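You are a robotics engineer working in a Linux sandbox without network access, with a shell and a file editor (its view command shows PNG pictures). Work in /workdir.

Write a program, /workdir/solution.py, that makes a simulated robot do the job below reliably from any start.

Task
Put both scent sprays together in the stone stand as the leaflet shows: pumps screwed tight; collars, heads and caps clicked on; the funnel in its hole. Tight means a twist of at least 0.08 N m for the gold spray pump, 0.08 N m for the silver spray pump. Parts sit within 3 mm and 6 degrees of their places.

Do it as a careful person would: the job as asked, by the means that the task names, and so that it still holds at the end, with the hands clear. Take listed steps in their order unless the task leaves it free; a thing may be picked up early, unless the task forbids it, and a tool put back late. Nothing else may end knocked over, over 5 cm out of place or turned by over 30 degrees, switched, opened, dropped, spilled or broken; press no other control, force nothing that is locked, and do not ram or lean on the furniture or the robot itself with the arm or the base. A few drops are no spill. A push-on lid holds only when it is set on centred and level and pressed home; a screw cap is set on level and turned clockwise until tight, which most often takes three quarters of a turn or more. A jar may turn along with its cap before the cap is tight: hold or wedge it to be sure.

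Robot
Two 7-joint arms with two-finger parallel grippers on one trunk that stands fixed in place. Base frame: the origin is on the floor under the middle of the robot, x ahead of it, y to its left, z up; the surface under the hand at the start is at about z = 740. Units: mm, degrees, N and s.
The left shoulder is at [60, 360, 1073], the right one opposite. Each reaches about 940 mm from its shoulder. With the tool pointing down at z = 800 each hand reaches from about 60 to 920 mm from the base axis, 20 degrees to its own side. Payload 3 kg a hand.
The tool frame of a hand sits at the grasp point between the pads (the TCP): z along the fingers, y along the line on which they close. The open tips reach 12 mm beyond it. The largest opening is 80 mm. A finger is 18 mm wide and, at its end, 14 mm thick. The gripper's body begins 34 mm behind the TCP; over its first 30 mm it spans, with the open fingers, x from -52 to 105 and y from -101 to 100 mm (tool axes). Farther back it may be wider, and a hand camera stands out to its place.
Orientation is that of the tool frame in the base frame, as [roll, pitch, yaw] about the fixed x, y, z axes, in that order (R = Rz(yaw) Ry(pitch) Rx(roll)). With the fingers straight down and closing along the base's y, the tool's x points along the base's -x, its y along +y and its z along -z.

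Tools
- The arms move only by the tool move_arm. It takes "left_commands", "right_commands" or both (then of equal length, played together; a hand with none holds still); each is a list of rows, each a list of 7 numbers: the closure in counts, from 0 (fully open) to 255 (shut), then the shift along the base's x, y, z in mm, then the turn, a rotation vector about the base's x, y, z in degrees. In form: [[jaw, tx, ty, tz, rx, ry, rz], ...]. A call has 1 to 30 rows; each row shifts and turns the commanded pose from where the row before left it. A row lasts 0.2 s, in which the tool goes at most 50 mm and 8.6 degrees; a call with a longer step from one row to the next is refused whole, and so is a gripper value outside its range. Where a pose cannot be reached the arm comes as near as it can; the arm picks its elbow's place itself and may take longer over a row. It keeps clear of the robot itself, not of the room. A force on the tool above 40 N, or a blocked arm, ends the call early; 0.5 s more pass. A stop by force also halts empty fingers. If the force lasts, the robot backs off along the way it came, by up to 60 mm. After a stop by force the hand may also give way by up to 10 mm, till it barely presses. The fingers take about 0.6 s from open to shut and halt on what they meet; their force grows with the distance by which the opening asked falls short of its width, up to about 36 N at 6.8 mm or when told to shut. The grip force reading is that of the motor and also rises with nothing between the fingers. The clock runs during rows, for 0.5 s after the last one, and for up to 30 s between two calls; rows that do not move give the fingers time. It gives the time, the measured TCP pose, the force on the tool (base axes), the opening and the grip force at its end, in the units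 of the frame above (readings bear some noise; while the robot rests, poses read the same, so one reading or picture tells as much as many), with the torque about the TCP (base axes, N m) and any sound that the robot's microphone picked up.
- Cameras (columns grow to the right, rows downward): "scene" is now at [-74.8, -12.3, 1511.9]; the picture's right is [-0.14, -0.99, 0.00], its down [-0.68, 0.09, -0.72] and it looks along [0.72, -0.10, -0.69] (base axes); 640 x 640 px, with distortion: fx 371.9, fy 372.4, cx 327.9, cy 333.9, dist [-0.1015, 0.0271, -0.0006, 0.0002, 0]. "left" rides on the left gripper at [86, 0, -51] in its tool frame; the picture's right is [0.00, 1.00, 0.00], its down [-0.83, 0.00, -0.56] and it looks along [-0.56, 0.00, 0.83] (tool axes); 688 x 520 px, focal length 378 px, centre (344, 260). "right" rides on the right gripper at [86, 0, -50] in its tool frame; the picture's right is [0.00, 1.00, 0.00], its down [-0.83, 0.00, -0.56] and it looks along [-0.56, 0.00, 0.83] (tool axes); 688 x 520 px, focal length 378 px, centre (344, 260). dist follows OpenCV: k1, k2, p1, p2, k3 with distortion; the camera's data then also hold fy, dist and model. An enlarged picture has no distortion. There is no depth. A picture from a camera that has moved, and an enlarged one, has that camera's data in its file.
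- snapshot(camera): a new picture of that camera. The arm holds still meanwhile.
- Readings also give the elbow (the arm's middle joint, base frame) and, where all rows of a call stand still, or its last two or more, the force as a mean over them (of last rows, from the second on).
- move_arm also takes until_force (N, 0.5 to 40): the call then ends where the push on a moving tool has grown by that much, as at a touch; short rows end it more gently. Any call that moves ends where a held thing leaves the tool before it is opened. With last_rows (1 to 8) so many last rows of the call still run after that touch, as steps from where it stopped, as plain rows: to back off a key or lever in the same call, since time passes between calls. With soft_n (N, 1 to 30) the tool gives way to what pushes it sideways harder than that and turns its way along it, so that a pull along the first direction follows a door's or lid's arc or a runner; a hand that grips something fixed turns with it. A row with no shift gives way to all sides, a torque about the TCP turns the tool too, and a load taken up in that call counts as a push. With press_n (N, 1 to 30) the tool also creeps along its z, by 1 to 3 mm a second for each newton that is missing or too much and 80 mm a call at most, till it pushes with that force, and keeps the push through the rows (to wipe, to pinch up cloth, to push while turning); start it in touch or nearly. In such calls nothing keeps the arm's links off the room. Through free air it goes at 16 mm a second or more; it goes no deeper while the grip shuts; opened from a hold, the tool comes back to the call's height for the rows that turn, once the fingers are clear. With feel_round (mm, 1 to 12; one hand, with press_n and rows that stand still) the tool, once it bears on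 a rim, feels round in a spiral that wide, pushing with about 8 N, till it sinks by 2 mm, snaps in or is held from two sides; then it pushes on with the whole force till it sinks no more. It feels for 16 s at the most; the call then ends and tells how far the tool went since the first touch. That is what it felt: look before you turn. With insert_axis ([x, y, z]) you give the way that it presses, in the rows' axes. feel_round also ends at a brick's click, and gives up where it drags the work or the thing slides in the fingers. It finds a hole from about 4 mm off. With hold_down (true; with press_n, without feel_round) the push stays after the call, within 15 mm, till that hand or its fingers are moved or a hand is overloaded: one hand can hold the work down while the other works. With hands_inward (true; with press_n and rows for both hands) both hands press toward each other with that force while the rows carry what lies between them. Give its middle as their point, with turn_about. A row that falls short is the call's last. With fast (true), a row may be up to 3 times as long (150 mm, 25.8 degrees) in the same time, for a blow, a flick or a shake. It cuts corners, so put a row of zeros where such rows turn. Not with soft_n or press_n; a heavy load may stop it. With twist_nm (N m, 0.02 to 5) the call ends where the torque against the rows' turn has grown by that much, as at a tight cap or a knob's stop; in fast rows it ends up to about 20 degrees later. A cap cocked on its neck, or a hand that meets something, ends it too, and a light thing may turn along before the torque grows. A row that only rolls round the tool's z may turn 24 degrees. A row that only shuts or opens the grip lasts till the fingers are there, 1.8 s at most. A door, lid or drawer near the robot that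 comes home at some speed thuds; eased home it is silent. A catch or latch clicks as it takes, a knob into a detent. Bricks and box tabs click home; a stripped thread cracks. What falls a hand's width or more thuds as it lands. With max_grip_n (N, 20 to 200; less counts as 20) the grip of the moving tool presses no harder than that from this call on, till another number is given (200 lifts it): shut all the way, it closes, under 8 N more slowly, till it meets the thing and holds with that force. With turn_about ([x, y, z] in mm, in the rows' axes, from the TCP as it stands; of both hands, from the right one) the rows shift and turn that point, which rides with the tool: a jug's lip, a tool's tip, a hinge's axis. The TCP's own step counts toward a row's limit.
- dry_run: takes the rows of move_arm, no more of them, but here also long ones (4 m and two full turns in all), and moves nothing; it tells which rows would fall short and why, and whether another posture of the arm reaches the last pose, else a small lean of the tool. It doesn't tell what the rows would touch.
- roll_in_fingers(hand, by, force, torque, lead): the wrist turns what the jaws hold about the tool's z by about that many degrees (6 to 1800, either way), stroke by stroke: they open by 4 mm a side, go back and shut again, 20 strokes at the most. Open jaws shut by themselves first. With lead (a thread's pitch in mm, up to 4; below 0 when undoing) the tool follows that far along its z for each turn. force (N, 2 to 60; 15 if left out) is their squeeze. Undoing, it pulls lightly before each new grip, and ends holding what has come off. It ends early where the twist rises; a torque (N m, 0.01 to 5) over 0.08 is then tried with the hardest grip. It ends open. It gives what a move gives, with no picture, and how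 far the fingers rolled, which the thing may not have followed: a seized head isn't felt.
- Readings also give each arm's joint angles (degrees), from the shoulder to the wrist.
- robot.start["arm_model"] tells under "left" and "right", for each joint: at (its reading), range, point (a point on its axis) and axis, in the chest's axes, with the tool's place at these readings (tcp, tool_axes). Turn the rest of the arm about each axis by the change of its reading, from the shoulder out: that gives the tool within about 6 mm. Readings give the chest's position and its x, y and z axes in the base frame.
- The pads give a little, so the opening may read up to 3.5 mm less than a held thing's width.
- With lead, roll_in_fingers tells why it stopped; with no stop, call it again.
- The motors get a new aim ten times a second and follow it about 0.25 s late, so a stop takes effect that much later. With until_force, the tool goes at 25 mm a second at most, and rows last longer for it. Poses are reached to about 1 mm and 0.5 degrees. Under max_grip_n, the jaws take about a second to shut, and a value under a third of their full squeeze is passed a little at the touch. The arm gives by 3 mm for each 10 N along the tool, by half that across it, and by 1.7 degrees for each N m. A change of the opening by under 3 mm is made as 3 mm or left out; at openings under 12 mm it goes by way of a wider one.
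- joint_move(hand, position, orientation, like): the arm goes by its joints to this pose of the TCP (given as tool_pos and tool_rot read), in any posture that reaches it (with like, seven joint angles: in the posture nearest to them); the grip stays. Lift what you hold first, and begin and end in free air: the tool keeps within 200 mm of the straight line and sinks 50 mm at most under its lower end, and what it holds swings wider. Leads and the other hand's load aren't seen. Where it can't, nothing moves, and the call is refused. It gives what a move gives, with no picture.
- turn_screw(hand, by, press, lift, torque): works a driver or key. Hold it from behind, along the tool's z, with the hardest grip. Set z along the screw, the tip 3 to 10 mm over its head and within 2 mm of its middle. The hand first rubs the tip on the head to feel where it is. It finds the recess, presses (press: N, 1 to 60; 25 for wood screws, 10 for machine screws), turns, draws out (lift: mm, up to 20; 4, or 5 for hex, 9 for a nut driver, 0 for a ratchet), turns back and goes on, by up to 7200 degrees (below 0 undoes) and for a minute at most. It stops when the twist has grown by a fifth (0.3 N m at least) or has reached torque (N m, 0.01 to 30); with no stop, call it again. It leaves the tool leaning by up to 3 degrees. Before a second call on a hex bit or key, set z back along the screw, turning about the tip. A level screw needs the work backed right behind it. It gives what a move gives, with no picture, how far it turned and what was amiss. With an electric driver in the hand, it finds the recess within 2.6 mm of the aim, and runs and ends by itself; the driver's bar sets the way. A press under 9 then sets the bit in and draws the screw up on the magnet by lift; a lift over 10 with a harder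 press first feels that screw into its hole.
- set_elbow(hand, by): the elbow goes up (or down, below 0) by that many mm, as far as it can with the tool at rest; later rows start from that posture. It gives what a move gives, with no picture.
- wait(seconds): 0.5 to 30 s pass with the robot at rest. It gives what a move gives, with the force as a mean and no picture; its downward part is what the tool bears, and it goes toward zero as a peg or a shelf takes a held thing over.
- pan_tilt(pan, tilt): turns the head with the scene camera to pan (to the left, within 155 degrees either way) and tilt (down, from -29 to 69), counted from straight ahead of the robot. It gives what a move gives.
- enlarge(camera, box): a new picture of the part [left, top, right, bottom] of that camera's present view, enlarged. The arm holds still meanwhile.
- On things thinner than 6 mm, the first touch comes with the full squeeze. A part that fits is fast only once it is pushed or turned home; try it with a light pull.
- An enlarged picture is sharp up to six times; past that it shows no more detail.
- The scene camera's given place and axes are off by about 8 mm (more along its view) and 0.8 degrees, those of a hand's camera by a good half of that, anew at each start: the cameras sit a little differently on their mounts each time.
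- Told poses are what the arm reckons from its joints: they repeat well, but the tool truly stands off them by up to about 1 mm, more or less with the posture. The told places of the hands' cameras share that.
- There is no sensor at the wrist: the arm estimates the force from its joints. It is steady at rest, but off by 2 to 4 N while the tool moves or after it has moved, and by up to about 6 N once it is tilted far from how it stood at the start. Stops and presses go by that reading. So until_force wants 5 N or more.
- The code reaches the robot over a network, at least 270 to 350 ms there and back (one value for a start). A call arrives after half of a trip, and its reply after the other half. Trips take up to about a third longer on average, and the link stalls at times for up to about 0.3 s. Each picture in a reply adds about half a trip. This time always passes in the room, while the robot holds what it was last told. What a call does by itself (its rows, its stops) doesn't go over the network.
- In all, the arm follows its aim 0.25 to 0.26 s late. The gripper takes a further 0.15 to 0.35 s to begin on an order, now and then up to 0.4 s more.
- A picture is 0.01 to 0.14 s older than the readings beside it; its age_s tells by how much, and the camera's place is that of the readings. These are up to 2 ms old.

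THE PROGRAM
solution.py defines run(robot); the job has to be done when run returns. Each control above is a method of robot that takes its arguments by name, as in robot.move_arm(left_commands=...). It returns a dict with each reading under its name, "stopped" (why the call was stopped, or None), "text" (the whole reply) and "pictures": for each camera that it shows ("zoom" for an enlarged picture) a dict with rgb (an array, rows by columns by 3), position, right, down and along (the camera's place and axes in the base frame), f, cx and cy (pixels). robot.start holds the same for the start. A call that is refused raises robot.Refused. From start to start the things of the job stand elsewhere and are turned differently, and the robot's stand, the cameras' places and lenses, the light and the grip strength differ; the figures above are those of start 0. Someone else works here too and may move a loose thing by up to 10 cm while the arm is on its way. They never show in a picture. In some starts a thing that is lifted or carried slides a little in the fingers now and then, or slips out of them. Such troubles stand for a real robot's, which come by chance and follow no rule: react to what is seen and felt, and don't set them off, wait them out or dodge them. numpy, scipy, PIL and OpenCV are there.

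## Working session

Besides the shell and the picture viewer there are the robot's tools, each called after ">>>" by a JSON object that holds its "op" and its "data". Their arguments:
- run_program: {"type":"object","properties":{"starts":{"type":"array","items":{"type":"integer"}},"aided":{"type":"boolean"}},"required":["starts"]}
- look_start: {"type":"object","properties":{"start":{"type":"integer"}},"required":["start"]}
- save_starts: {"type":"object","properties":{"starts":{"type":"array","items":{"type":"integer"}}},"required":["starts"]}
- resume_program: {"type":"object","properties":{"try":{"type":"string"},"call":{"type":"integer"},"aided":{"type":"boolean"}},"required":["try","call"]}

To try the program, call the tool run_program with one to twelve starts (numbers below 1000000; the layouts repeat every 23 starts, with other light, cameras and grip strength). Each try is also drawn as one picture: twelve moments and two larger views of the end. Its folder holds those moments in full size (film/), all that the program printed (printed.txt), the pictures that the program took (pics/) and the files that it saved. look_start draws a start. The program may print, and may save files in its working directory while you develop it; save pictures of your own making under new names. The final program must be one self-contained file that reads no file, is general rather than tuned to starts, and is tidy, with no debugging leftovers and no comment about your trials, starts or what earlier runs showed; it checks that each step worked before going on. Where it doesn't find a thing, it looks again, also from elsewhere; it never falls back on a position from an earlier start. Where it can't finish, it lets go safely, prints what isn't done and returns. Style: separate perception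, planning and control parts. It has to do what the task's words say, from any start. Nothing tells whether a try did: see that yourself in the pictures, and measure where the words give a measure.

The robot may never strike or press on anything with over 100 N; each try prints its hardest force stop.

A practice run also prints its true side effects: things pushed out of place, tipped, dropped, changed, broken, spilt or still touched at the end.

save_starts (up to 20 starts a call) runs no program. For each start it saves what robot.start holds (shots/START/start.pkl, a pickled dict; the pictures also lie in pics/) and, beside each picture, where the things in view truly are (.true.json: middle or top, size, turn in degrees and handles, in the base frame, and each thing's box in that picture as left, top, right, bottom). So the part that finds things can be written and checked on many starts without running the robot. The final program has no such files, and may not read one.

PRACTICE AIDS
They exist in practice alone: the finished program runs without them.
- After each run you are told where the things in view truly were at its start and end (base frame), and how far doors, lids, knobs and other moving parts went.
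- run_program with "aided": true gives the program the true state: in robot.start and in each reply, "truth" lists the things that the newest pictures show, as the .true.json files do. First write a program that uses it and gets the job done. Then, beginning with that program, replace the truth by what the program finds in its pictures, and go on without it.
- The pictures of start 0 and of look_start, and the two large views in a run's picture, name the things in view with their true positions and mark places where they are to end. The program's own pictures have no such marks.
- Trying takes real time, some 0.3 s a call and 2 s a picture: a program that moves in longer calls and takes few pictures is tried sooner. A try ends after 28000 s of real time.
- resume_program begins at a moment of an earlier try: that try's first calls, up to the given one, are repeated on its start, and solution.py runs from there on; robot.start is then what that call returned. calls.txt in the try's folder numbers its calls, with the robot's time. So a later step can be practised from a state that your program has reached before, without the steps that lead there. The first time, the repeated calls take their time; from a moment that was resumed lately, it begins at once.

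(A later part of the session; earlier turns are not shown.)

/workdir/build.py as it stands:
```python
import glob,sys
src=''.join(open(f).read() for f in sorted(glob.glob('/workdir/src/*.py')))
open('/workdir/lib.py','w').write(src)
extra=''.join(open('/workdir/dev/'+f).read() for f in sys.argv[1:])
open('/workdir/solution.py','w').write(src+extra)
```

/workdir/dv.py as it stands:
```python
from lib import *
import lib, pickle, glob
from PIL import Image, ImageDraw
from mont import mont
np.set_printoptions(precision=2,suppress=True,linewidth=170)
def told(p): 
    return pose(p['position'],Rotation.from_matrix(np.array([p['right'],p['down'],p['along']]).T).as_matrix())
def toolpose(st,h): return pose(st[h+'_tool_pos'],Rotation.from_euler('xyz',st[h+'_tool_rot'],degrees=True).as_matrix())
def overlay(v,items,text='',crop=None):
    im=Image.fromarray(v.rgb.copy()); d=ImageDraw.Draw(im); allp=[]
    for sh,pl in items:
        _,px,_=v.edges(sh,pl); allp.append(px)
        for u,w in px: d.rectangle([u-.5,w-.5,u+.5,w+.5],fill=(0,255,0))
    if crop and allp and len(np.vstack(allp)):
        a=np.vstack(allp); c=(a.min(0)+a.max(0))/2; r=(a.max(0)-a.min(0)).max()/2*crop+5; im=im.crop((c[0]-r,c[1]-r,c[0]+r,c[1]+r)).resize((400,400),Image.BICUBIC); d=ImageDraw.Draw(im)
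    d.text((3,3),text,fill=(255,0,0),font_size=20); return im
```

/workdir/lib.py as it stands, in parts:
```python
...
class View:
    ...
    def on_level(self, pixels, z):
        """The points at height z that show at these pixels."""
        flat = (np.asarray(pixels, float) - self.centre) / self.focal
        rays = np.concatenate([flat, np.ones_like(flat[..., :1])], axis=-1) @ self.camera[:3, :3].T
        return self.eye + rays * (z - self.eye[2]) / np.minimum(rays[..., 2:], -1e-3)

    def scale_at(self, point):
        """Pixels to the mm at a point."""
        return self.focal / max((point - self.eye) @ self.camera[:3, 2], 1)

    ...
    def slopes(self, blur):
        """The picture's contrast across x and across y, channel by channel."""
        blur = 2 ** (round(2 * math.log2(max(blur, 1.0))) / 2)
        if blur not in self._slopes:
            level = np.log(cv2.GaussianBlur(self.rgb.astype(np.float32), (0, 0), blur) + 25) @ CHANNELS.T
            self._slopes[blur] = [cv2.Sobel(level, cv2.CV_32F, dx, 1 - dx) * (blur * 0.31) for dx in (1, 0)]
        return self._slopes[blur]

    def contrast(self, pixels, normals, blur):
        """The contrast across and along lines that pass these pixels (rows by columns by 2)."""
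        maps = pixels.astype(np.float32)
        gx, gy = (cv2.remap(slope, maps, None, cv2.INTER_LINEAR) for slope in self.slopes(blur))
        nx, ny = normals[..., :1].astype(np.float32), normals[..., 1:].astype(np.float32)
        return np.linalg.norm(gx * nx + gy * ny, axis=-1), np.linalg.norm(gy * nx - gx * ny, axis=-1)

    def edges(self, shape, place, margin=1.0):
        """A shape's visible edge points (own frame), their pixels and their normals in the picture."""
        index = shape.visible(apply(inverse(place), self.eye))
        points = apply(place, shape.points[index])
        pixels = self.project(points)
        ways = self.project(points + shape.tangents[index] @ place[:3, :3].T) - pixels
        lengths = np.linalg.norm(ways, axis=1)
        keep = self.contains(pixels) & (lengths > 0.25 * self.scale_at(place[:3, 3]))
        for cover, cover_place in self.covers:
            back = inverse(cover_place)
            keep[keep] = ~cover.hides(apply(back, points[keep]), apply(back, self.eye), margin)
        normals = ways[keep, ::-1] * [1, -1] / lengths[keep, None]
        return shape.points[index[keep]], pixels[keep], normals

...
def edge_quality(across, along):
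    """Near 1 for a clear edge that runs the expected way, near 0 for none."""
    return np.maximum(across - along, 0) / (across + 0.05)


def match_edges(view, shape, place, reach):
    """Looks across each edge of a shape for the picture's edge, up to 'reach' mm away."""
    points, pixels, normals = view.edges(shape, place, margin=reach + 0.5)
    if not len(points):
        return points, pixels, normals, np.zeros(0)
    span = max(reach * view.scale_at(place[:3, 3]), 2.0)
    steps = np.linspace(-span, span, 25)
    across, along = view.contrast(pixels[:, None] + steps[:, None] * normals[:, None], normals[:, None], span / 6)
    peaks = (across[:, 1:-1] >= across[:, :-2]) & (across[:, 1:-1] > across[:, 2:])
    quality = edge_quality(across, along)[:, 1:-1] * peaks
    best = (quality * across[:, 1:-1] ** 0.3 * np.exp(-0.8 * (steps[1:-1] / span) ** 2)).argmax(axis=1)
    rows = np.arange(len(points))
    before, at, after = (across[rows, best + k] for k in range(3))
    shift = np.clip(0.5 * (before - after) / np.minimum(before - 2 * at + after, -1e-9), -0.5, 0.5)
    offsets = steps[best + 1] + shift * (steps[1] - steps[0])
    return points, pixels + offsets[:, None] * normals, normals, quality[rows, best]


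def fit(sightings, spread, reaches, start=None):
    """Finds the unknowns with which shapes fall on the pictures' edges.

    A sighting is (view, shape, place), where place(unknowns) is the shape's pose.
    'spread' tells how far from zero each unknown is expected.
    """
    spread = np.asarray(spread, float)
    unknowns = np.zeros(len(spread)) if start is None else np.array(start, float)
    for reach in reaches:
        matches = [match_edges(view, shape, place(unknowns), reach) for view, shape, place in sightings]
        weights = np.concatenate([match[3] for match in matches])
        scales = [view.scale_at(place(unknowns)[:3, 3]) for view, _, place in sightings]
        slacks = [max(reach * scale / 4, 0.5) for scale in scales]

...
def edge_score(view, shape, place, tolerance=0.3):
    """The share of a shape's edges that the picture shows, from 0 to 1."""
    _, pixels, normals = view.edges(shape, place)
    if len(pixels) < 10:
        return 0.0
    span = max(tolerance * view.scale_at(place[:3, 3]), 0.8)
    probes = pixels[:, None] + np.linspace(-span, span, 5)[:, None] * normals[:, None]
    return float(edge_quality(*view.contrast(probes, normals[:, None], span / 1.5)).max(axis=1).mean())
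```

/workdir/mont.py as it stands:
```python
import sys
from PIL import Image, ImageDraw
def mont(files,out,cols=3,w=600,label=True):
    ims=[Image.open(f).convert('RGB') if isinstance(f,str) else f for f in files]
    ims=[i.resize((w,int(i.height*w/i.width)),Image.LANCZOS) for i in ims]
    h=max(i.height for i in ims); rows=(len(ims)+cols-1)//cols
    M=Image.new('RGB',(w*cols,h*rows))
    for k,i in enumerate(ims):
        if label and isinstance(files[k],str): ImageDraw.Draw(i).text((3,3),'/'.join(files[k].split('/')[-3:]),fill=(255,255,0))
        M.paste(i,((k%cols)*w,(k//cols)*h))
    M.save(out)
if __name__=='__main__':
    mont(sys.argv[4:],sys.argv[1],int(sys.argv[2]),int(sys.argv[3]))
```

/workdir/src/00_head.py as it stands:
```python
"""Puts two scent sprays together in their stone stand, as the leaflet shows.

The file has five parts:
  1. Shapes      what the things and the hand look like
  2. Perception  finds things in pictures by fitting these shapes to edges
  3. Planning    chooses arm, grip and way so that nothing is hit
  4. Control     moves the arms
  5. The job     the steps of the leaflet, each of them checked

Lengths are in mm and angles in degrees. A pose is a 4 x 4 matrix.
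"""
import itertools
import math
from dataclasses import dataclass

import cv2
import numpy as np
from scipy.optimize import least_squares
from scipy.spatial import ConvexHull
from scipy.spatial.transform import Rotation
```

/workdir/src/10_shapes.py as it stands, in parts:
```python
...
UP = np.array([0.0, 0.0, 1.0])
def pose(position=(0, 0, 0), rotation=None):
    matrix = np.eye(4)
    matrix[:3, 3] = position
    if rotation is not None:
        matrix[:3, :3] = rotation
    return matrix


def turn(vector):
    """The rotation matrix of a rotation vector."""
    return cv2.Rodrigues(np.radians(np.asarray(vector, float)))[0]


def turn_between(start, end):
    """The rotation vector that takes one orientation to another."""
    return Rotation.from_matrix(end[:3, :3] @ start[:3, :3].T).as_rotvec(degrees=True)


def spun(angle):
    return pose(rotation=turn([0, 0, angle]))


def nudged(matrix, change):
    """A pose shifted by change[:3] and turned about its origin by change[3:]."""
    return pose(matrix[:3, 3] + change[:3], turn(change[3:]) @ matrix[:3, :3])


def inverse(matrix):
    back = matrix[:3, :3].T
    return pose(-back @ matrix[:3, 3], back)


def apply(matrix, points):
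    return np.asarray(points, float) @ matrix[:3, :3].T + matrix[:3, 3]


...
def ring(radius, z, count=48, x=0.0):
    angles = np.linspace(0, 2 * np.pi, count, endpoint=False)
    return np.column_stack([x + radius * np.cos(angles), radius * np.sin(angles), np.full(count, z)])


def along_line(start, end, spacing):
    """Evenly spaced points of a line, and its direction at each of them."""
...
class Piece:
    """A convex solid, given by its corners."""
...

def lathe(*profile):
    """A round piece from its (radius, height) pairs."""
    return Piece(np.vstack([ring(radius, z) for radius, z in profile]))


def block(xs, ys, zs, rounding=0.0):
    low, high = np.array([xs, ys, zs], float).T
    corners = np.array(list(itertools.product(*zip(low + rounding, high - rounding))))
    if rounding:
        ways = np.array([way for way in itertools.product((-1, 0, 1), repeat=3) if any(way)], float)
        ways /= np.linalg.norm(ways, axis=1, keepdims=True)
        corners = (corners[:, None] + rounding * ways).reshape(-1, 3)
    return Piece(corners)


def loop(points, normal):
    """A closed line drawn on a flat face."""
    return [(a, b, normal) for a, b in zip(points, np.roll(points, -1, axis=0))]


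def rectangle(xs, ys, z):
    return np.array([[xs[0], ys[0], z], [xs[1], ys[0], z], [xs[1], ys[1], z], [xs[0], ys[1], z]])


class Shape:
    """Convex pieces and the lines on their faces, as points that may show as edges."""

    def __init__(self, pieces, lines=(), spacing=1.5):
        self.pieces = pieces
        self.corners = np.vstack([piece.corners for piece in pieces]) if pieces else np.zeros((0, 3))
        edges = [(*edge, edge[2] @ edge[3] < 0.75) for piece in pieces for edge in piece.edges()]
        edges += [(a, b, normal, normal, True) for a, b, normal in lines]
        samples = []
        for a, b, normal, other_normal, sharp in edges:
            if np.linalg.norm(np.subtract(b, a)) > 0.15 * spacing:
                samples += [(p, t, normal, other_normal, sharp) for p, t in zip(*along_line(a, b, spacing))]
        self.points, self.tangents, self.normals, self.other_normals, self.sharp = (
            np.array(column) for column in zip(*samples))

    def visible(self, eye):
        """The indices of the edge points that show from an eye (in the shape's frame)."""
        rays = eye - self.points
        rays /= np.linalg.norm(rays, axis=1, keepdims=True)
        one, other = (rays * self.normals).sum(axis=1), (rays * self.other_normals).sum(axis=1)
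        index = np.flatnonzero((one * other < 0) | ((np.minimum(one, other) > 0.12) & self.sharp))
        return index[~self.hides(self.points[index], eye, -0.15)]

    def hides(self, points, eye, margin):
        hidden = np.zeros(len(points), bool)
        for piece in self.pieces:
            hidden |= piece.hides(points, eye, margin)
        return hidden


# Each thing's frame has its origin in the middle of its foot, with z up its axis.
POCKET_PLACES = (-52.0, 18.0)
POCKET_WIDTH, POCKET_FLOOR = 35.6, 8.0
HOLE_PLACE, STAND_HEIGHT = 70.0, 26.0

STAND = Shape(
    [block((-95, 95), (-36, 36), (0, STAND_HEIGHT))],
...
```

View /workdir/tmp/m.png

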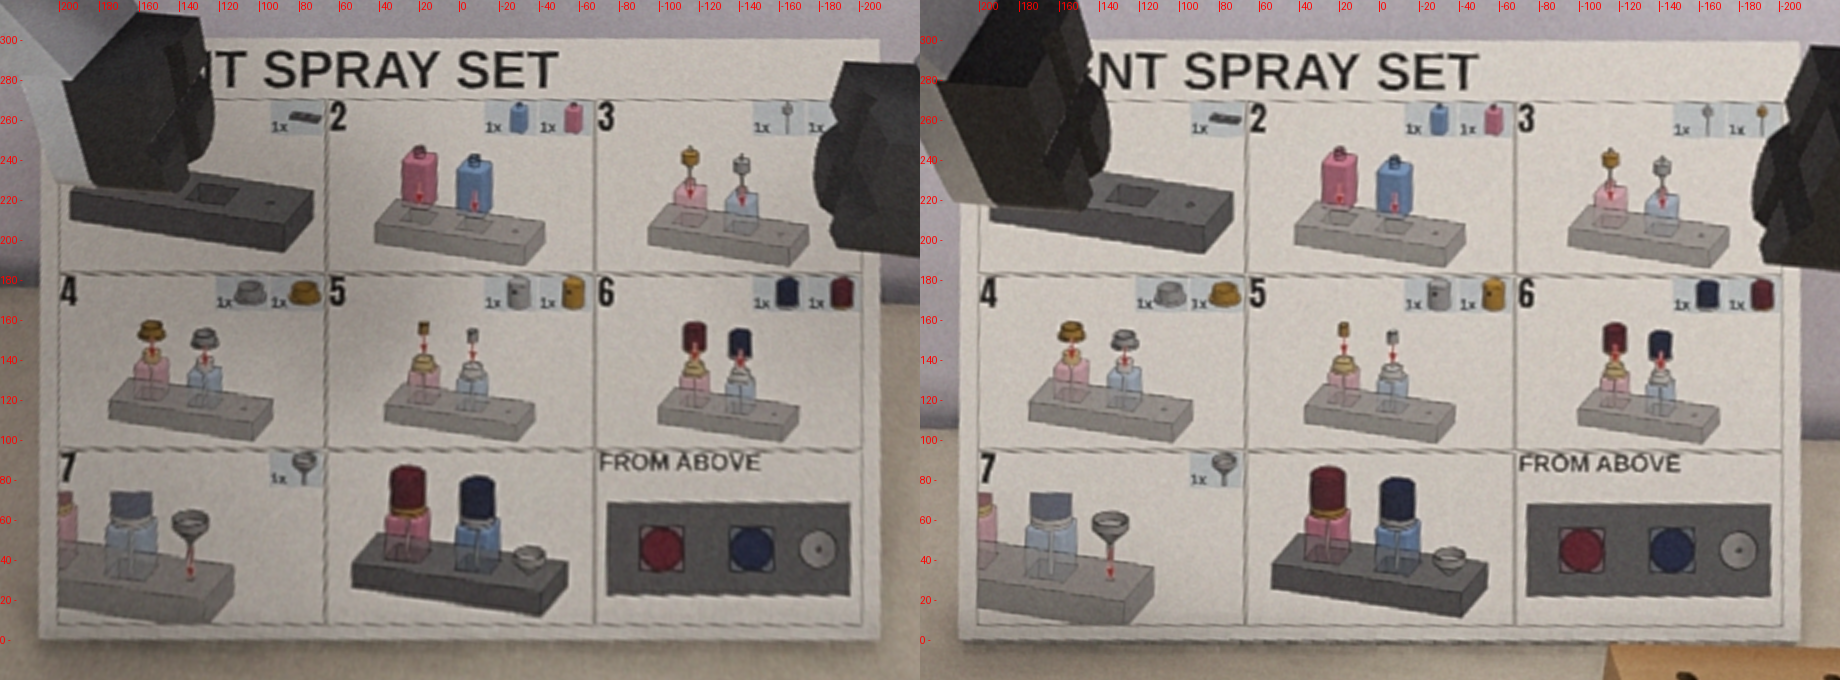

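```bash
cd /workdir && python3 - <<'E'
s=open('src/10_shapes.py').read()
head=s[:s.index('def loop(points, normal):')]
head=head.replace('''def lathe(*profile):''','''def lathe(*profile):''')
head=head.replace('''def block(xs, ys, zs, rounding=0.0):
    low, high = np.array([xs, ys, zs], float).T
    corners = np.array(list(itertools.product(*zip(low + rounding, high - rounding))))
    if rounding:
        ways = np.array([way for way in itertools.product((-1, 0, 1), repeat=3) if any(way)], float)
        ways /= np.linalg.norm(ways, axis=1, keepdims=True)
        corners = (corners[:, None] + rounding * ways).reshape(-1, 3)
    return Piece(corners)
''','''def grid(*values):
    """All combinations of the values, one in each row."""
    return np.stack(np.meshgrid(*values, indexing="ij"), axis=-1).reshape(-1, len(values)).astype(float)


def block(xs, ys, zs, rounding=0.0):
    corners = grid(*[(low + rounding, high - rounding) for low, high in (xs, ys, zs)])
    ways = grid(*[(-1, -0.4, 0, 0.4, 1)] * 3)
    ways = ways[np.abs(ways).max(axis=1) == 1]
    ways /= np.linalg.norm(ways, axis=1, keepdims=True)
    return Piece((corners[:, None] + rounding * ways).reshape(-1, 3) if rounding else corners)


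def loft(*sections):
    """A piece from its level sections, each given as (xs, ys, z)."""
    return Piece(np.vstack([rectangle(*section) for section in sections]))


def prism(outline, ys):
    """A piece from its (x, z) outline."""
    return Piece([(x, y, z) for x, z in outline for y in ys])
''')
tail='''def rectangle(xs, ys, z):
    return np.array([[xs[0], ys[0], z], [xs[1], ys[0], z], [xs[1], ys[1], z], [xs[0], ys[1], z]], float)


def loop(points, normal=None):
    """A closed line drawn on a flat face or, with no normal given, round a cylinder."""
    return [(a, b, a * (1, 1, 0) / np.linalg.norm(a[:2]) if normal is None else normal)
            for a, b in zip(points, np.roll(points, -1, axis=0))]


class Shape:
    """Convex pieces and the lines on their faces, as points that may show as edges."""

    def __init__(self, pieces, lines=(), spacing=1.5):
        self.pieces, self.lines = pieces, lines
        edges = [(*edge, edge[2] @ edge[3] < 0.75) for piece in pieces for edge in piece.edges()]
        edges += [(a, b, normal, normal, True) for a, b, normal in lines]
        samples = [(point, tangent, *faces) for a, b, *faces in edges if math.dist(a, b) > 0.15 * spacing
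                   for point, tangent in zip(*along_line(a, b, spacing))]
        self.points, self.tangents, self.normals, self.other_normals, self.sharp = map(np.array, zip(*samples))
        self.corners = np.vstack([piece.corners for piece in pieces] or [self.points])
        self.middle = (self.corners.min(axis=0) + self.corners.max(axis=0)) / 2
        self.radius = np.linalg.norm(self.corners - self.middle, axis=1).max()

    def visible(self, eye):
        """The indices of the edge points that show from an eye (in the shape's frame)."""
        rays = eye - self.points
        rays /= np.linalg.norm(rays, axis=1, keepdims=True)
        one, other = (rays * self.normals).sum(axis=1), (rays * self.other_normals).sum(axis=1)
        index = np.flatnonzero((one * other < 0) | ((np.minimum(one, other) > 0.12) & self.sharp))
        return index[~self.hides(self.points[index], eye, -0.15)]

    def hides(self, points, eye, margin):
        """Whether the shape, grown by a margin, lies between the points and the eye."""
        rays, to_middle = points - eye, self.middle - eye
        shares = np.clip(rays @ to_middle / (rays * rays).sum(axis=1), 0, 1)
        near = np.linalg.norm(shares[:, None] * rays - to_middle, axis=1) < self.radius + 2 * max(margin, 0)
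        hidden = np.zeros(len(points), bool)
        if near.any():
            for piece in self.pieces:
                hidden[near] |= piece.hides(points[near], eye, margin)
        return hidden


def joined(members, spacing=1.5):
    """One shape made of several (shape, pose) pairs."""
    return Shape([Piece(apply(place, piece.corners)) for shape, place in members for piece in shape.pieces],
                 [(*apply(place, [a, b]), place[:3, :3] @ normal)
                  for shape, place in members for a, b, normal in shape.lines], spacing)


# Each thing's frame has its origin in the middle of its foot, with z up its axis.
POCKET_PLACES, POCKET_SIDES, POCKET_FLOOR = (-52.0, 18.0), np.array([-17.8, 17.8]), 8.0
HOLE_PLACE, STAND_HEIGHT, RACK_HOLES, RACK_HEIGHT = 70.0, 26.0, (-55.0, 0.0, 55.0), 57.8

STAND = Shape([block((-95, 95), (-36, 36), (0, STAND_HEIGHT))],
              [line for x in POCKET_PLACES for line in loop(rectangle(x + POCKET_SIDES, POCKET_SIDES, STAND_HEIGHT), UP)]
              + loop(ring(3.6, STAND_HEIGHT, 16, HOLE_PLACE), UP), spacing=3)
RACK = Shape([block((-80, 80), (-20, 20), (0, RACK_HEIGHT))], spacing=3)
LEAFLET = Shape([prism([(-96, 5), (53, 265), (96, 0), (-92, 0)], (-210, 210))],
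                loop(apply(pose((-96, 0, 5), turn([0, -60.2, 0])), rectangle((22, 68), (-196, -74), 0.2)),
                     turn([0, -60.2, 0]) @ UP), spacing=6)
FLACON = Shape([block((-17, 17), (-17, 17), (0, 62), rounding=2.2), lathe((7, 62), (7, 74))], spacing=2)
PUMP = Shape([lathe((1.5, 0), (1.5, 40)), lathe((1.5, 40), (3.25, 43), (3.25, 50)),
              lathe((10.5, 50), (10.5, 63.1), (9, 64.1)), lathe((2, 64.1), (2, 72.3), (1.4, 73))])
COLLAR = Shape([lathe((17, 0), (17, 4)), lathe((13.65, 4), (13.65, 15))],
               loop(ring(10.95, 15), UP) + loop(ring(10.95, 0), -UP))
HEAD = Shape([lathe((7, 0), (7, 15), (6, 16))], loop(ring(2.3, 0, 16), -UP), spacing=1)
CAP = Shape([lathe((17, 0), (17, 35), (15, 37))], loop(ring(17, 5)) + loop(ring(14, 0), -UP))
FUNNEL = Shape([lathe((3, 0), (3, 15)), lathe((3, 15), (15, 28), (15, 36))], loop(ring(14.2, 36), UP))

# The hand in the tool frame. A finger is given with its pad's face at y = 0.
PAD_MIDDLE, PAD_HALF = 2.2, 8.75
FINGER = Shape([prism([(-9, -7), (9, -7), (9, 9), (7, 11.5), (-7, 11.5), (-9, 9)], (0, 14.3)),
                loft(((-9.5, 9.5), (8, 15.5), -7), ((-12, 12), (21, 31), -35))], spacing=4)
PALM = Shape([loft(((-18, 18), (-101, 101), -34), ((-27, 27), (-103, 103), -60), ((-32, 32), (-103, 103), -112)),
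              block((-53, -25), (-17, 17), (-84, -44)),
              prism([(90, -50), (112, -75), (92, -92), (70, -66)], (-17, 17)),
              prism([(25, -90), (25, -106), (85, -84), (78, -70)], (-12, 12)),
              lathe((46, -112), (52, -250))], spacing=8)
FINGER_LINES = np.array([[(-8.47, 0.49, -6.86), (-8.76, 7.47, -6.9)], [(-7, 7.96, -7.29), (9, 7.97, -7.28)],
                         [(8.73, 9.42, -6.03), (8.76, 9.42, 6.47)], [(7.27, 1.03, 9.39), (7.6, 9.02, 9.32)],
                         [(-8.77, 0.09, -6.39), (-8.71, 0, -0.99)], [(9.21, 8.44, -8.32), (10.88, 21.22, -30.28)],
                         [(-8.77, 8.33, -8.17), (-11.5, 21.52, -30.07)], [(9, 16.15, -8.19), (11.51, 28.37, -30.14)]])


def finger_poses(opening):
    """Where the two fingers are in the tool frame."""
    return [spun(angle) @ pose((0, opening / 2, 0)) for angle in (0, 180)]


def finger_marks(opening):
    """The fingers' lines that a hand's camera sees, in the tool frame."""
    return Shape([], [(*((line + (0, opening / 2, 0)) * (1, side, 1)), np.array([1.0, 0, 0]))
                      for line in FINGER_LINES for side in (1, -1)], spacing=0.8)


'''
open('src/10_shapes.py','w').write(head+tail)
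E
python3 build.py; time python3 -c "
import lib
for n in 'STAND RACK LEAFLET FLACON PUMP COLLAR HEAD CAP FUNNEL FINGER PALM'.split():
    s=getattr(lib,n); print(n,len(s.points),[len(p.planes) for p in s.pieces])
"; python3 -c "
import json; print(json.load(open('/workdir/shots/3/pics/000_left.true.json'))['things'][:2])"
```

```text
STAND 496 [6]
RACK 340 [6]
LEAFLET 590 [6]
FLACON 1900 [246, 50]
PUMP 2736 [50, 98, 98, 98]
COLLAR 768 [50, 50]
HEAD 928 [98]
CAP 1440 [98]
FUNNEL 1584 [50, 98]
FINGER 122 [8, 6]
PALM 1290 [10, 6, 6, 6, 50]
[{'name': 'stone stand', 'centre': [520.0, 100.0, 753.0], 'size': [190.0, 72.0, 26.0], 'yaw': 31.0, 'tilt': 0, 'foot_top_z': [740.0, 766.0], 'box': [19, 31, 229, 237]}, {'name': 'pink flacon', 'centre': [591.0, 332.0, 777.0], 'size': [34.0, 34.0, 74.0], 'yaw': 6.0, 'tilt': 0, 'foot_top_z': [740.0, 814.0], 'box': [348, 189, 384, 245]}]
real	0m1.305s
user	0m0.660s
sys	0m0.137s
```

```bash
cd /workdir && cat > src/15_things.py <<'E'
class Thing:
    """Something in the room. Its pose is kept relative to what carries it, if anything does."""

    def __init__(self, name, shape, colour=None, carrier=None, offset=None):
        self.name, self.shape, self.colour = name, shape, colour
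        self.carrier, self.offset = carrier, offset

    @property
    def known(self):
        return self.offset is not None and (self.carrier is None or self.carrier.known)

    @property
    def pose(self):
        return self.offset if self.carrier is None else self.carrier.pose @ self.offset

    def put(self, place, carrier=None):
        self.carrier = carrier
        self.offset = place if carrier is None else inverse(carrier.pose) @ place

    def lose(self):
        self.carrier = self.offset = None


E
cat > src/20_fit.py <<'E'
# =============================================================================
# 2. Perception
# =============================================================================

# Brightness and two colour differences; colour tells an outline from a shadow.
CHANNELS = np.array([[0.25, 0.35, 0.25], [1.2, -1.2, 0.0], [0.8, 0.8, -1.6]], np.float32)


class View:
    """A pinhole picture. 'covers' maps things that hide what is behind them to their poses."""

    def __init__(self, picture, camera, covers=()):
        self.rgb = picture["rgb"]
        self.focal = picture["f"]
        self.centre = np.array([picture["cx"], picture["cy"]]) - 0.5
        self.size = np.array(self.rgb.shape[1::-1])
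        self.camera = camera
        self.eye = camera[:3, 3]
        self.covers = {thing: thing.pose for thing in covers}
        self._slopes = {}

    def without(self, *things):
        """The same picture, for a look at these things."""
        other = copy.copy(self)
        other.covers = {thing: place for thing, place in self.covers.items() if thing not in things}
        return other

    def project(self, points):
        seen = apply(inverse(self.camera), points)
        return self.centre + self.focal * seen[..., :2] / np.maximum(seen[..., 2:], 1)

    def on_level(self, pixels, z):
        """The points at height z that show at these pixels."""
        flat = (np.asarray(pixels, float) - self.centre) / self.focal
        rays = np.concatenate([flat, np.ones_like(flat[..., :1])], axis=-1) @ self.camera[:3, :3].T
        return self.eye + rays * (z - self.eye[2]) / np.minimum(rays[..., 2:], -1e-3)

    def scale_at(self, point):
        """Pixels to the mm at a point."""
        return self.focal / max((point - self.eye) @ self.camera[:3, 2], 1)

    def contains(self, pixels, border=3):
        return ((pixels > border) & (pixels < self.size - 1 - border)).all(axis=-1)

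    def slopes(self, blur):
        """The picture's contrast across x and across y, channel by channel."""
        blur = 2 ** (round(2 * math.log2(max(blur, 1.0))) / 2)
        if blur not in self._slopes:
            level = np.log(cv2.GaussianBlur(self.rgb.astype(np.float32), (0, 0), blur) + 25) @ CHANNELS.T
            self._slopes[blur] = [cv2.Sobel(level, cv2.CV_32F, dx, 1 - dx) * (blur * 0.31) for dx in (1, 0)]
        return self._slopes[blur]

    def contrast(self, pixels, normals, blur):
        """The contrast across and along lines that pass these pixels (rows by columns by 2)."""
        maps = pixels.astype(np.float32)
        gx, gy = (cv2.remap(slope, maps, None, cv2.INTER_LINEAR) for slope in self.slopes(blur))
        nx, ny = normals[..., :1].astype(np.float32), normals[..., 1:].astype(np.float32)
        return np.linalg.norm(gx * nx + gy * ny, axis=-1), np.linalg.norm(gy * nx - gx * ny, axis=-1)

    def covered(self, points, margin=0.0):
        hidden = np.zeros(len(points), bool)
        for thing, place in self.covers.items():
            back = inverse(place)
            hidden |= thing.shape.hides(apply(back, points), apply(back, self.eye), margin)
        return hidden

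    def edges(self, shape, place, margin=0.5):
        """A shape's visible edge points (own frame), their pixels and their normals in the picture."""
        index = shape.visible(apply(inverse(place), self.eye))
        points = apply(place, shape.points[index])
        pixels = self.project(points)
        ways = self.project(points + shape.tangents[index] @ place[:3, :3].T) - pixels
        lengths = np.linalg.norm(ways, axis=1)
        keep = self.contains(pixels) & (lengths > 0.25 * self.scale_at(apply(place, shape.middle)))
        keep[keep] = ~self.covered(points[keep], margin)
        normals = ways[keep, ::-1] * [1, -1] / lengths[keep, None]
        return shape.points[index[keep]], pixels[keep], normals

    def silhouette(self, shape, place, grow=0):
        """The mask of the pixels that a shape covers, grown by some pixels."""
        mask = np.zeros(self.rgb.shape[:2], np.uint8)
        for piece in shape.pieces:
            corners = apply(place, piece.corners)
            if ((corners - self.eye) @ self.camera[:3, 2]).min() > 1:
                outline = cv2.convexHull(np.clip(self.project(corners), -9000, 9000).round().astype(np.int32))
                cv2.fillConvexPoly(mask, outline, 1)
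                cv2.polylines(mask, [outline], True, 1, 1 + 2 * round(grow))
        return mask > 0


def edge_quality(across, along):
    """Near 1 for a clear edge that runs the expected way, near 0 for none."""
    return np.maximum(across - along, 0) / (across + 0.05)


def edge_score(view, shape, place, tolerance=0.3):
    """The share of a shape's edges that the picture shows, from 0 to 1."""
    _, pixels, normals = view.edges(shape, place)
    if len(pixels) < 10:
        return 0.0
    span = max(tolerance * view.scale_at(apply(place, shape.middle)), 0.8)
    probes = pixels[:, None] + np.linspace(-span, span, 5)[:, None] * normals[:, None]
    quality = edge_quality(*view.contrast(probes, normals[:, None], span / 1.5)).max(axis=1)
    return float(quality.sum() / (len(quality) + 4))


def best_shift(view, shape, place, shifts, step):
    """Tries shifts of a pose that lie about a step apart. Gives the best score and its pose."""
    points, _, normals = view.edges(shape, place)
    if len(points) < 10:
        return 0.0, place
    some = np.linspace(0, len(points) - 1, min(len(points), 70)).astype(int)
    pixels = view.project(apply(place, points[some]) + shifts[:, None])
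    blur = 0.5 * step * view.scale_at(apply(place, shape.middle))
    scores = edge_quality(*view.contrast(pixels, normals[some], blur)).sum(axis=1) / (len(some) + 4)
    return float(scores.max()), pose(shifts[scores.argmax()]) @ place


def match_edges(view, shape, place, reach):
    """Looks across each edge of a shape for the picture's edge, up to 'reach' mm away."""
    points, pixels, normals = view.edges(shape, place, margin=min(reach, 1.5) + 0.2)
    if not len(points):
        return points, pixels, normals, np.zeros(0)
    span = max(reach * view.scale_at(apply(place, shape.middle)), 2.0)
    steps = np.linspace(-span, span, 25)
    across, along = view.contrast(pixels[:, None] + steps[:, None] * normals[:, None], normals[:, None], span / 6)
    peaks = (across[:, 1:-1] >= across[:, :-2]) & (across[:, 1:-1] > across[:, 2:])
    quality = edge_quality(across, along)[:, 1:-1] * peaks
    best = (quality * across[:, 1:-1] ** 0.3 * np.exp(-0.8 * (steps[1:-1] / span) ** 2)).argmax(axis=1)
    rows = np.arange(len(points))
    before, at, after = (across[rows, best + k] for k in range(3))
    shift = np.clip(0.5 * (before - after) / np.minimum(before - 2 * at + after, -1e-9), -0.5, 0.5)
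    offsets = steps[best + 1] + shift * (steps[1] - steps[0])
    return points, pixels + offsets[:, None] * normals, normals, quality[rows, best]


def fit(sightings, spread, reaches, start=None):
    """Finds the unknowns with which shapes fall on the pictures' edges.

    A sighting is (view, shape, place), where place(unknowns) is the shape's pose.
    'spread' tells how far from zero each unknown is expected.
    """
    spread = np.asarray(spread, float)
    unknowns = np.zeros(len(spread)) if start is None else np.array(start, float)
    for reach in reaches:
        matches = [match_edges(view, shape, place(unknowns), reach) for view, shape, place in sightings]
        weights = np.concatenate([match[3] for match in matches])
        slacks = [max(reach * view.scale_at(apply(place(unknowns), shape.middle)) / 4, 0.5)
                  for view, shape, place in sightings]

        def misses(values):
            return np.concatenate([
                ((view.project(apply(place(values), points)) - found) * normals).sum(axis=1) / slack
                for (view, _, place), (points, found, normals, _), slack in zip(sightings, matches, slacks)])

        slopes = np.column_stack([misses(unknowns + step) for step in 0.01 * np.eye(len(spread))])
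        miss = misses(unknowns)
        slopes = (slopes - miss[:, None]) / 0.01
        change = np.zeros(len(spread))
        for softness in (4, 2, 1, 1, 1):
            trust = 0.3 * weights / (1 + ((miss + slopes @ change) / softness) ** 2)
            normal = slopes.T @ (trust[:, None] * slopes) + np.diag(spread ** -2)
            change = -np.linalg.solve(normal, slopes.T @ (trust * miss) + unknowns / spread ** 2)
        unknowns = unknowns + change
    return unknowns


def refined(view, shape, place, spread, reaches, axes=np.eye(3)):
    """Fits one pose, shifted along and turned about these axes through the shape's middle."""
    middle = pose(apply(place, shape.middle), axes)
    rest = inverse(middle) @ place

    def moved(change):
        return middle @ pose(change[:3], turn(change[3:])) @ rest

    return moved(fit([(view, shape, moved)], spread, reaches))


def camera_mount(wide, close_ups, opening):
    """Where a camera truly sits in the tool frame, from pictures of the fingers taken in that frame."""
    marks = finger_marks(opening)
    steps = np.arange(-12, 12.1, 1.2)
    _, start = best_shift(wide, marks, pose(), grid(steps, steps, steps), 1.2)

    def moved(change):
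        return nudged(start, change)

    change = fit([(view, marks, moved) for view in close_ups], [4, 4, 4, 0.6, 0.6, 0.6], [1.2, 1, 0.6, 0.4, 0.25, 0.25])
    score = min(edge_score(view, marks, moved(change), 0.15) for view in close_ups)
    return inverse(moved(change)) @ wide.camera, score


E
sed -i 's/^import itertools/import copy\nimport itertools/' src/00_head.py; python3 build.py; cat > tmp/cal.py <<'E'
import sys; sys.path.insert(0,'.')
from dv import *
import time
S=pickle.load(open('runs/013_start0/shots.pkl','rb')); M0,M=pickle.load(open('tmp/mount0.pkl','rb')); Mf=pickle.load(open('tmp/mount0f.pkl','rb'))
for h,i in (('left',0),('left',3),('left',6),('right',34),('right',37),('right',40)):
    t=time.time(); m,s=camera_mount(View(S[i],M0[h]),[View(S[i+k],M0[h]) for k in(1,2)],S[i]['state'][h+'_gripper_width'])
    print(h,round(s,2),m[:3,3]-Mf[h][:3,3],turn_between(Mf[h],m),round(time.time()-t,2))
out={}
for n in range(20):
    st=pickle.load(open(f'shots/{n}/start.pkl','rb'))
    for h in M0:
        p=st['pictures'][h]; m0=inverse(toolpose(st,h))@told(p); v=View(p,m0); m,s=camera_mount(v,[v],st[h+'_gripper_width']); out[n,h]=m
        print(n,h[0],round(s,2),m[:3,3]-m0[:3,3],turn_between(m0,m),end='\n' if h=='right' else '   ')
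pickle.dump(out,open('tmp/mounts.pkl','wb'))
E
python3 tmp/cal.py
```

```text
left 0.82 [ 0.03 -0.44  0.1 ] [-0.12 -0.06 -0.17] 0.19
left 0.81 [-0.06 -0.24  0.05] [-0.08 -0.   -0.1 ] 0.13
left 0.8 [-0.02 -0.1  -0.12] [-0.05  0.07 -0.04] 0.14
right 0.8 [0.06 0.27 0.07] [ 0.07 -0.05  0.09] 0.13
right 0.79 [-0.01  0.01  0.12] [ 0.01 -0.05 -0.  ] 0.13
right 0.77 [-0.01 -0.1  -0.02] [-0.    0.01 -0.05] 0.13
0 l 0.75 [ 2.33 -2.76 -2.53] [ 0.27 -0.62 -0.01]   0 r 0.71 [-0.97 -3.02 -5.62] [ 0.02  0.26 -0.41]
1 l 0.76 [-3.37  1.94  1.67] [ 0.41 -0.12 -0.47]   1 r 0.74 [-1.58 -4.97  1.99] [-0.05  0.28 -0.04]
2 l 0.76 [ 5.   -1.89 -2.03] [-0.03 -0.8  -0.26]   2 r 0.77 [-2.74 -5.03  4.5 ] [ 0.55 -0.12 -0.01]
3 l 0.79 [-1.65 -0.42  7.29] [-0.42  0.03 -0.07]   3 r 0.72 [ 1.68 -2.47 -2.07] [ 0.53 -0.25 -0.1 ]
4 l 0.77 [ 3.71 -3.2  -0.63] [-0.28 -0.25 -0.24]   4 r 0.75 [-0.6   2.92 -1.18] [ 0.09 -0.24 -0.28]
5 l 0.72 [  3.99  -1.83 -11.01] [ 0.21  0.22 -0.27]   5 r 0.71 [ 2.82  2.69 -8.14] [-0.11  0.05 -0.26]
6 l 0.8 [5.52 4.31 3.14] [-0.32 -0.16 -0.52]   6 r 0.7 [ 4.96 -3.77 -5.26] [-0.42 -0.33  0.11]
7 l 0.76 [-3.53 -3.44  0.03] [ 0.35 -0.37  0.16]   7 r 0.76 [-4.49 -0.42  4.9 ] [-0.01 -0.53  0.02]
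8 l 0.74 [ 5.46 -1.31 -6.04] [-0.17 -0.04  0.32]   8 r 0.76 [-1.71 -2.02 -1.67] [ 0.32 -0.08 -0.41]
9 l 0.73 [ 10.83   0.97 -10.59] [-0.2  -0.2  -0.15]   9 r 0.67 [ 0.12  1.4  -2.28] [ 0.28  0.37 -0.37]
10 l 0.77 [ 2.07  3.34 -5.15] [-0.52 -0.16 -0.11]   10 r 0.74 [-5.92 -2.46  0.63] [-0.44  0.12  0.23]
11 l 0.76 [ 1.31  0.61 -7.06] [-0.57 -0.34 -0.17]   11 r 0.76 [-1.94 -0.41  3.39] [-0.26 -0.03 -0.25]
12 l 0.73 [ 6.59 -0.26 -9.05] [-0.11 -0.61  0.06]   12 r 0.67 [  7.4    2.31 -10.89] [ 0.   -0.26 -0.18]
13 l 0.75 [ 3.73  2.71 -2.26] [-0.29  0.05 -0.05]   13 r 0.74 [-0.23  2.98  1.59] [ 0.16 -0.37  0.01]
14 l 0.75 [ 1.95  0.9  -1.02] [-0.25  0.09 -0.08]   14 r 0.74 [-0.55  3.38 -1.67] [ 0.38  0.04 -0.45]
15 l 0.81 [ 4.02 -7.97  1.12] [ 0.25 -0.5  -0.44]   15 r 0.72 [-1.14 -1.8   1.  ] [-0.17  0.5  -0.37]
16 l 0.79 [-1.14 -5.4   1.91] [-0.12  0.15 -0.03]   16 r 0.73 [-1.99 -1.09 -5.37] [-0.03 -0.54  0.08]
17 l 0.76 [ 0.29  2.2  -6.84] [ 0.27 -0.   -0.22]   17 r 0.75 [-8.54  0.25  1.03] [-0.2   0.73  0.05]
18 l 0.78 [ 3.31 -1.75 -3.45] [ 0.2   0.29 -0.2 ]   18 r 0.75 [-6.12 -3.14  2.57] [0.29 0.14 0.41]
19 l 0.76 [ 5.53  2.53 -5.31] [ 0.27 -0.6  -0.25]   19 r 0.71 [-2.44  1.29 -0.58] [-0.34 -0.29 -0.12]
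```

```bash
cd /workdir && cat >> dv.py <<'E'
import json
SH={'stand':STAND,'flacon':FLACON,'funnel':FUNNEL,'pump':PUMP,'collar':COLLAR,'head':HEAD,'cap':CAP,'leaflet':LEAFLET}
def true_pose(t):
    k=t['name'].split()[-1]
    if k=='pump' and t['tilt']>45: return pose([*t['centre'][:2],750.5],turn([0,0,t['yaw']])@turn([0,-90,0]))@pose([0,0,-36.5])
    return pose([*t['centre'][:2],t['foot_top_z'][0]],turn([0,0,t['yaw']+(90 if k=='leaflet' else 0)]))
def truths(n):
    T={}
    for f in glob.glob(f'/workdir/shots/{n}/pics/*.true.json'):
        for t in json.load(open(f))['things']: T[t['name']]=t
    return T
def start_view(n,h):
    st=pickle.load(open(f'/workdir/shots/{n}/start.pkl','rb')); M=pickle.load(open('/workdir/tmp/mounts.pkl','rb')); T=toolpose(st,h)
    cov=[Thing('finger',FINGER,offset=T@f) for f in finger_poses(80)]
    return View(st['pictures'][h],T@M[n,h],cov)
E
cat > tmp/col.py <<'E'
import sys; sys.path.insert(0,'.')
from dv import *
from collections import defaultdict
D=defaultdict(list); ims=[]
for n in range(20):
    T=truths(n)
    for h in('left','right'):
        v=start_view(n,h); L=np.log(cv2.GaussianBlur(v.rgb.astype(np.float32),(0,0),1)+5)
        uv=np.stack(np.meshgrid(np.arange(688),np.arange(520)),-1); g=v.on_level(uv,740); ok=(g[...,0]>350)&(g[...,0]<900)&(abs(g[...,1])<500)
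        for c,p in v.covers.items(): ok&=~v.silhouette(c.shape,p,3)
        tb=np.median(L[ok],0); R=L-tb; C=np.stack([R.mean(-1),R[...,0]-R[...,1],R[...,1]-R[...,2]],-1)
        D['table'].append([tb.mean(),tb[0]-tb[1],tb[1]-tb[2]])
        for name,t in T.items():
            sh=SH[name.split()[-1]]; P=true_pose(t); m=v.silhouette(sh,P); c=apply(P,sh.middle)
            if not v.contains(v.project(c),15) or v.covered(c[None],10)[0] or m.sum()<20: continue
            m=cv2.erode(m.astype(np.uint8),np.ones((3,3)))>0
            D[name].append(np.r_[np.median(C[m],0),np.percentile(C[m][:,2],20)])
        if h=='left' and n<12:
            ims.append(Image.fromarray(np.clip(128+np.stack([C[...,1]*400,C[...,2]*400,C[...,0]*0],-1),0,255).astype(np.uint8)[:380]))
for k,a in D.items(): a=np.array(a); print(f'{k:20}',len(a),a.min(0),np.median(a,0),a.max(0))
mont(ims,'tmp/m.png',3,660)
E
python3 tmp/col.py
```

```text
table                40 [4.74 0.05 0.05] [5.03 0.09 0.13] [5.23 0.15 0.17]
blue flacon          23 [-0.68 -0.27 -0.5  -0.56] [-0.52 -0.25 -0.47 -0.53] [-0.37 -0.18 -0.38 -0.5 ]
gold collar          22 [-1.2   0.16  0.51  0.02] [-0.92  0.25  0.85  0.31] [-0.67  0.3   1.16  0.62]
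gold spray head      26 [-0.94  0.18  0.22 -0.29] [-0.72  0.22  0.86  0.39] [-0.59  0.33  1.09  0.73]
silver collar        24 [-0.74 -0.05 -0.15 -0.25] [-0.42 -0.02 -0.1  -0.13] [-0.33 -0.01 -0.06 -0.1 ]
silver spray head    28 [-0.47 -0.04 -0.15 -0.17] [-0.28 -0.02 -0.07 -0.15] [-0.13  0.   -0.01 -0.09]
pink flacon          23 [-0.62  0.44 -0.32 -0.38] [-0.47  0.53 -0.26 -0.32] [-0.36  0.59 -0.23 -0.3 ]
little funnel        20 [-0.46 -0.06 -0.15 -0.16] [-0.27 -0.05 -0.13 -0.14] [-0.18 -0.   -0.08 -0.13]
gold spray pump      26 [-0.89  0.04  0.36 -0.07] [-0.61  0.18  0.61 -0.03] [-0.21  0.24  0.95  0.2 ]
red flacon cap       25 [-1.62  0.56 -0.51 -0.55] [-1.01  0.72 -0.32 -0.45] [-0.7   1.03 -0.23 -0.28]
blue flacon cap      29 [-1.49 -0.25 -0.67 -0.69] [-1.11 -0.11 -0.44 -0.55] [-0.84 -0.01 -0.24 -0.42]
stone stand          23 [-0.76 -0.06 -0.15 -0.16] [-0.52 -0.05 -0.14 -0.15] [-0.28 -0.03 -0.13 -0.14]
silver spray pump    24 [-0.56 -0.06 -0.1  -0.15] [-0.26 -0.02 -0.07 -0.13] [-0.09  0.09  0.06 -0.1 ]
scent spray leaflet  1 [ 0.02 -0.06 -0.07 -0.1 ] [ 0.02 -0.06 -0.07 -0.1 ] [ 0.02 -0.06 -0.07 -0.1 ]
```

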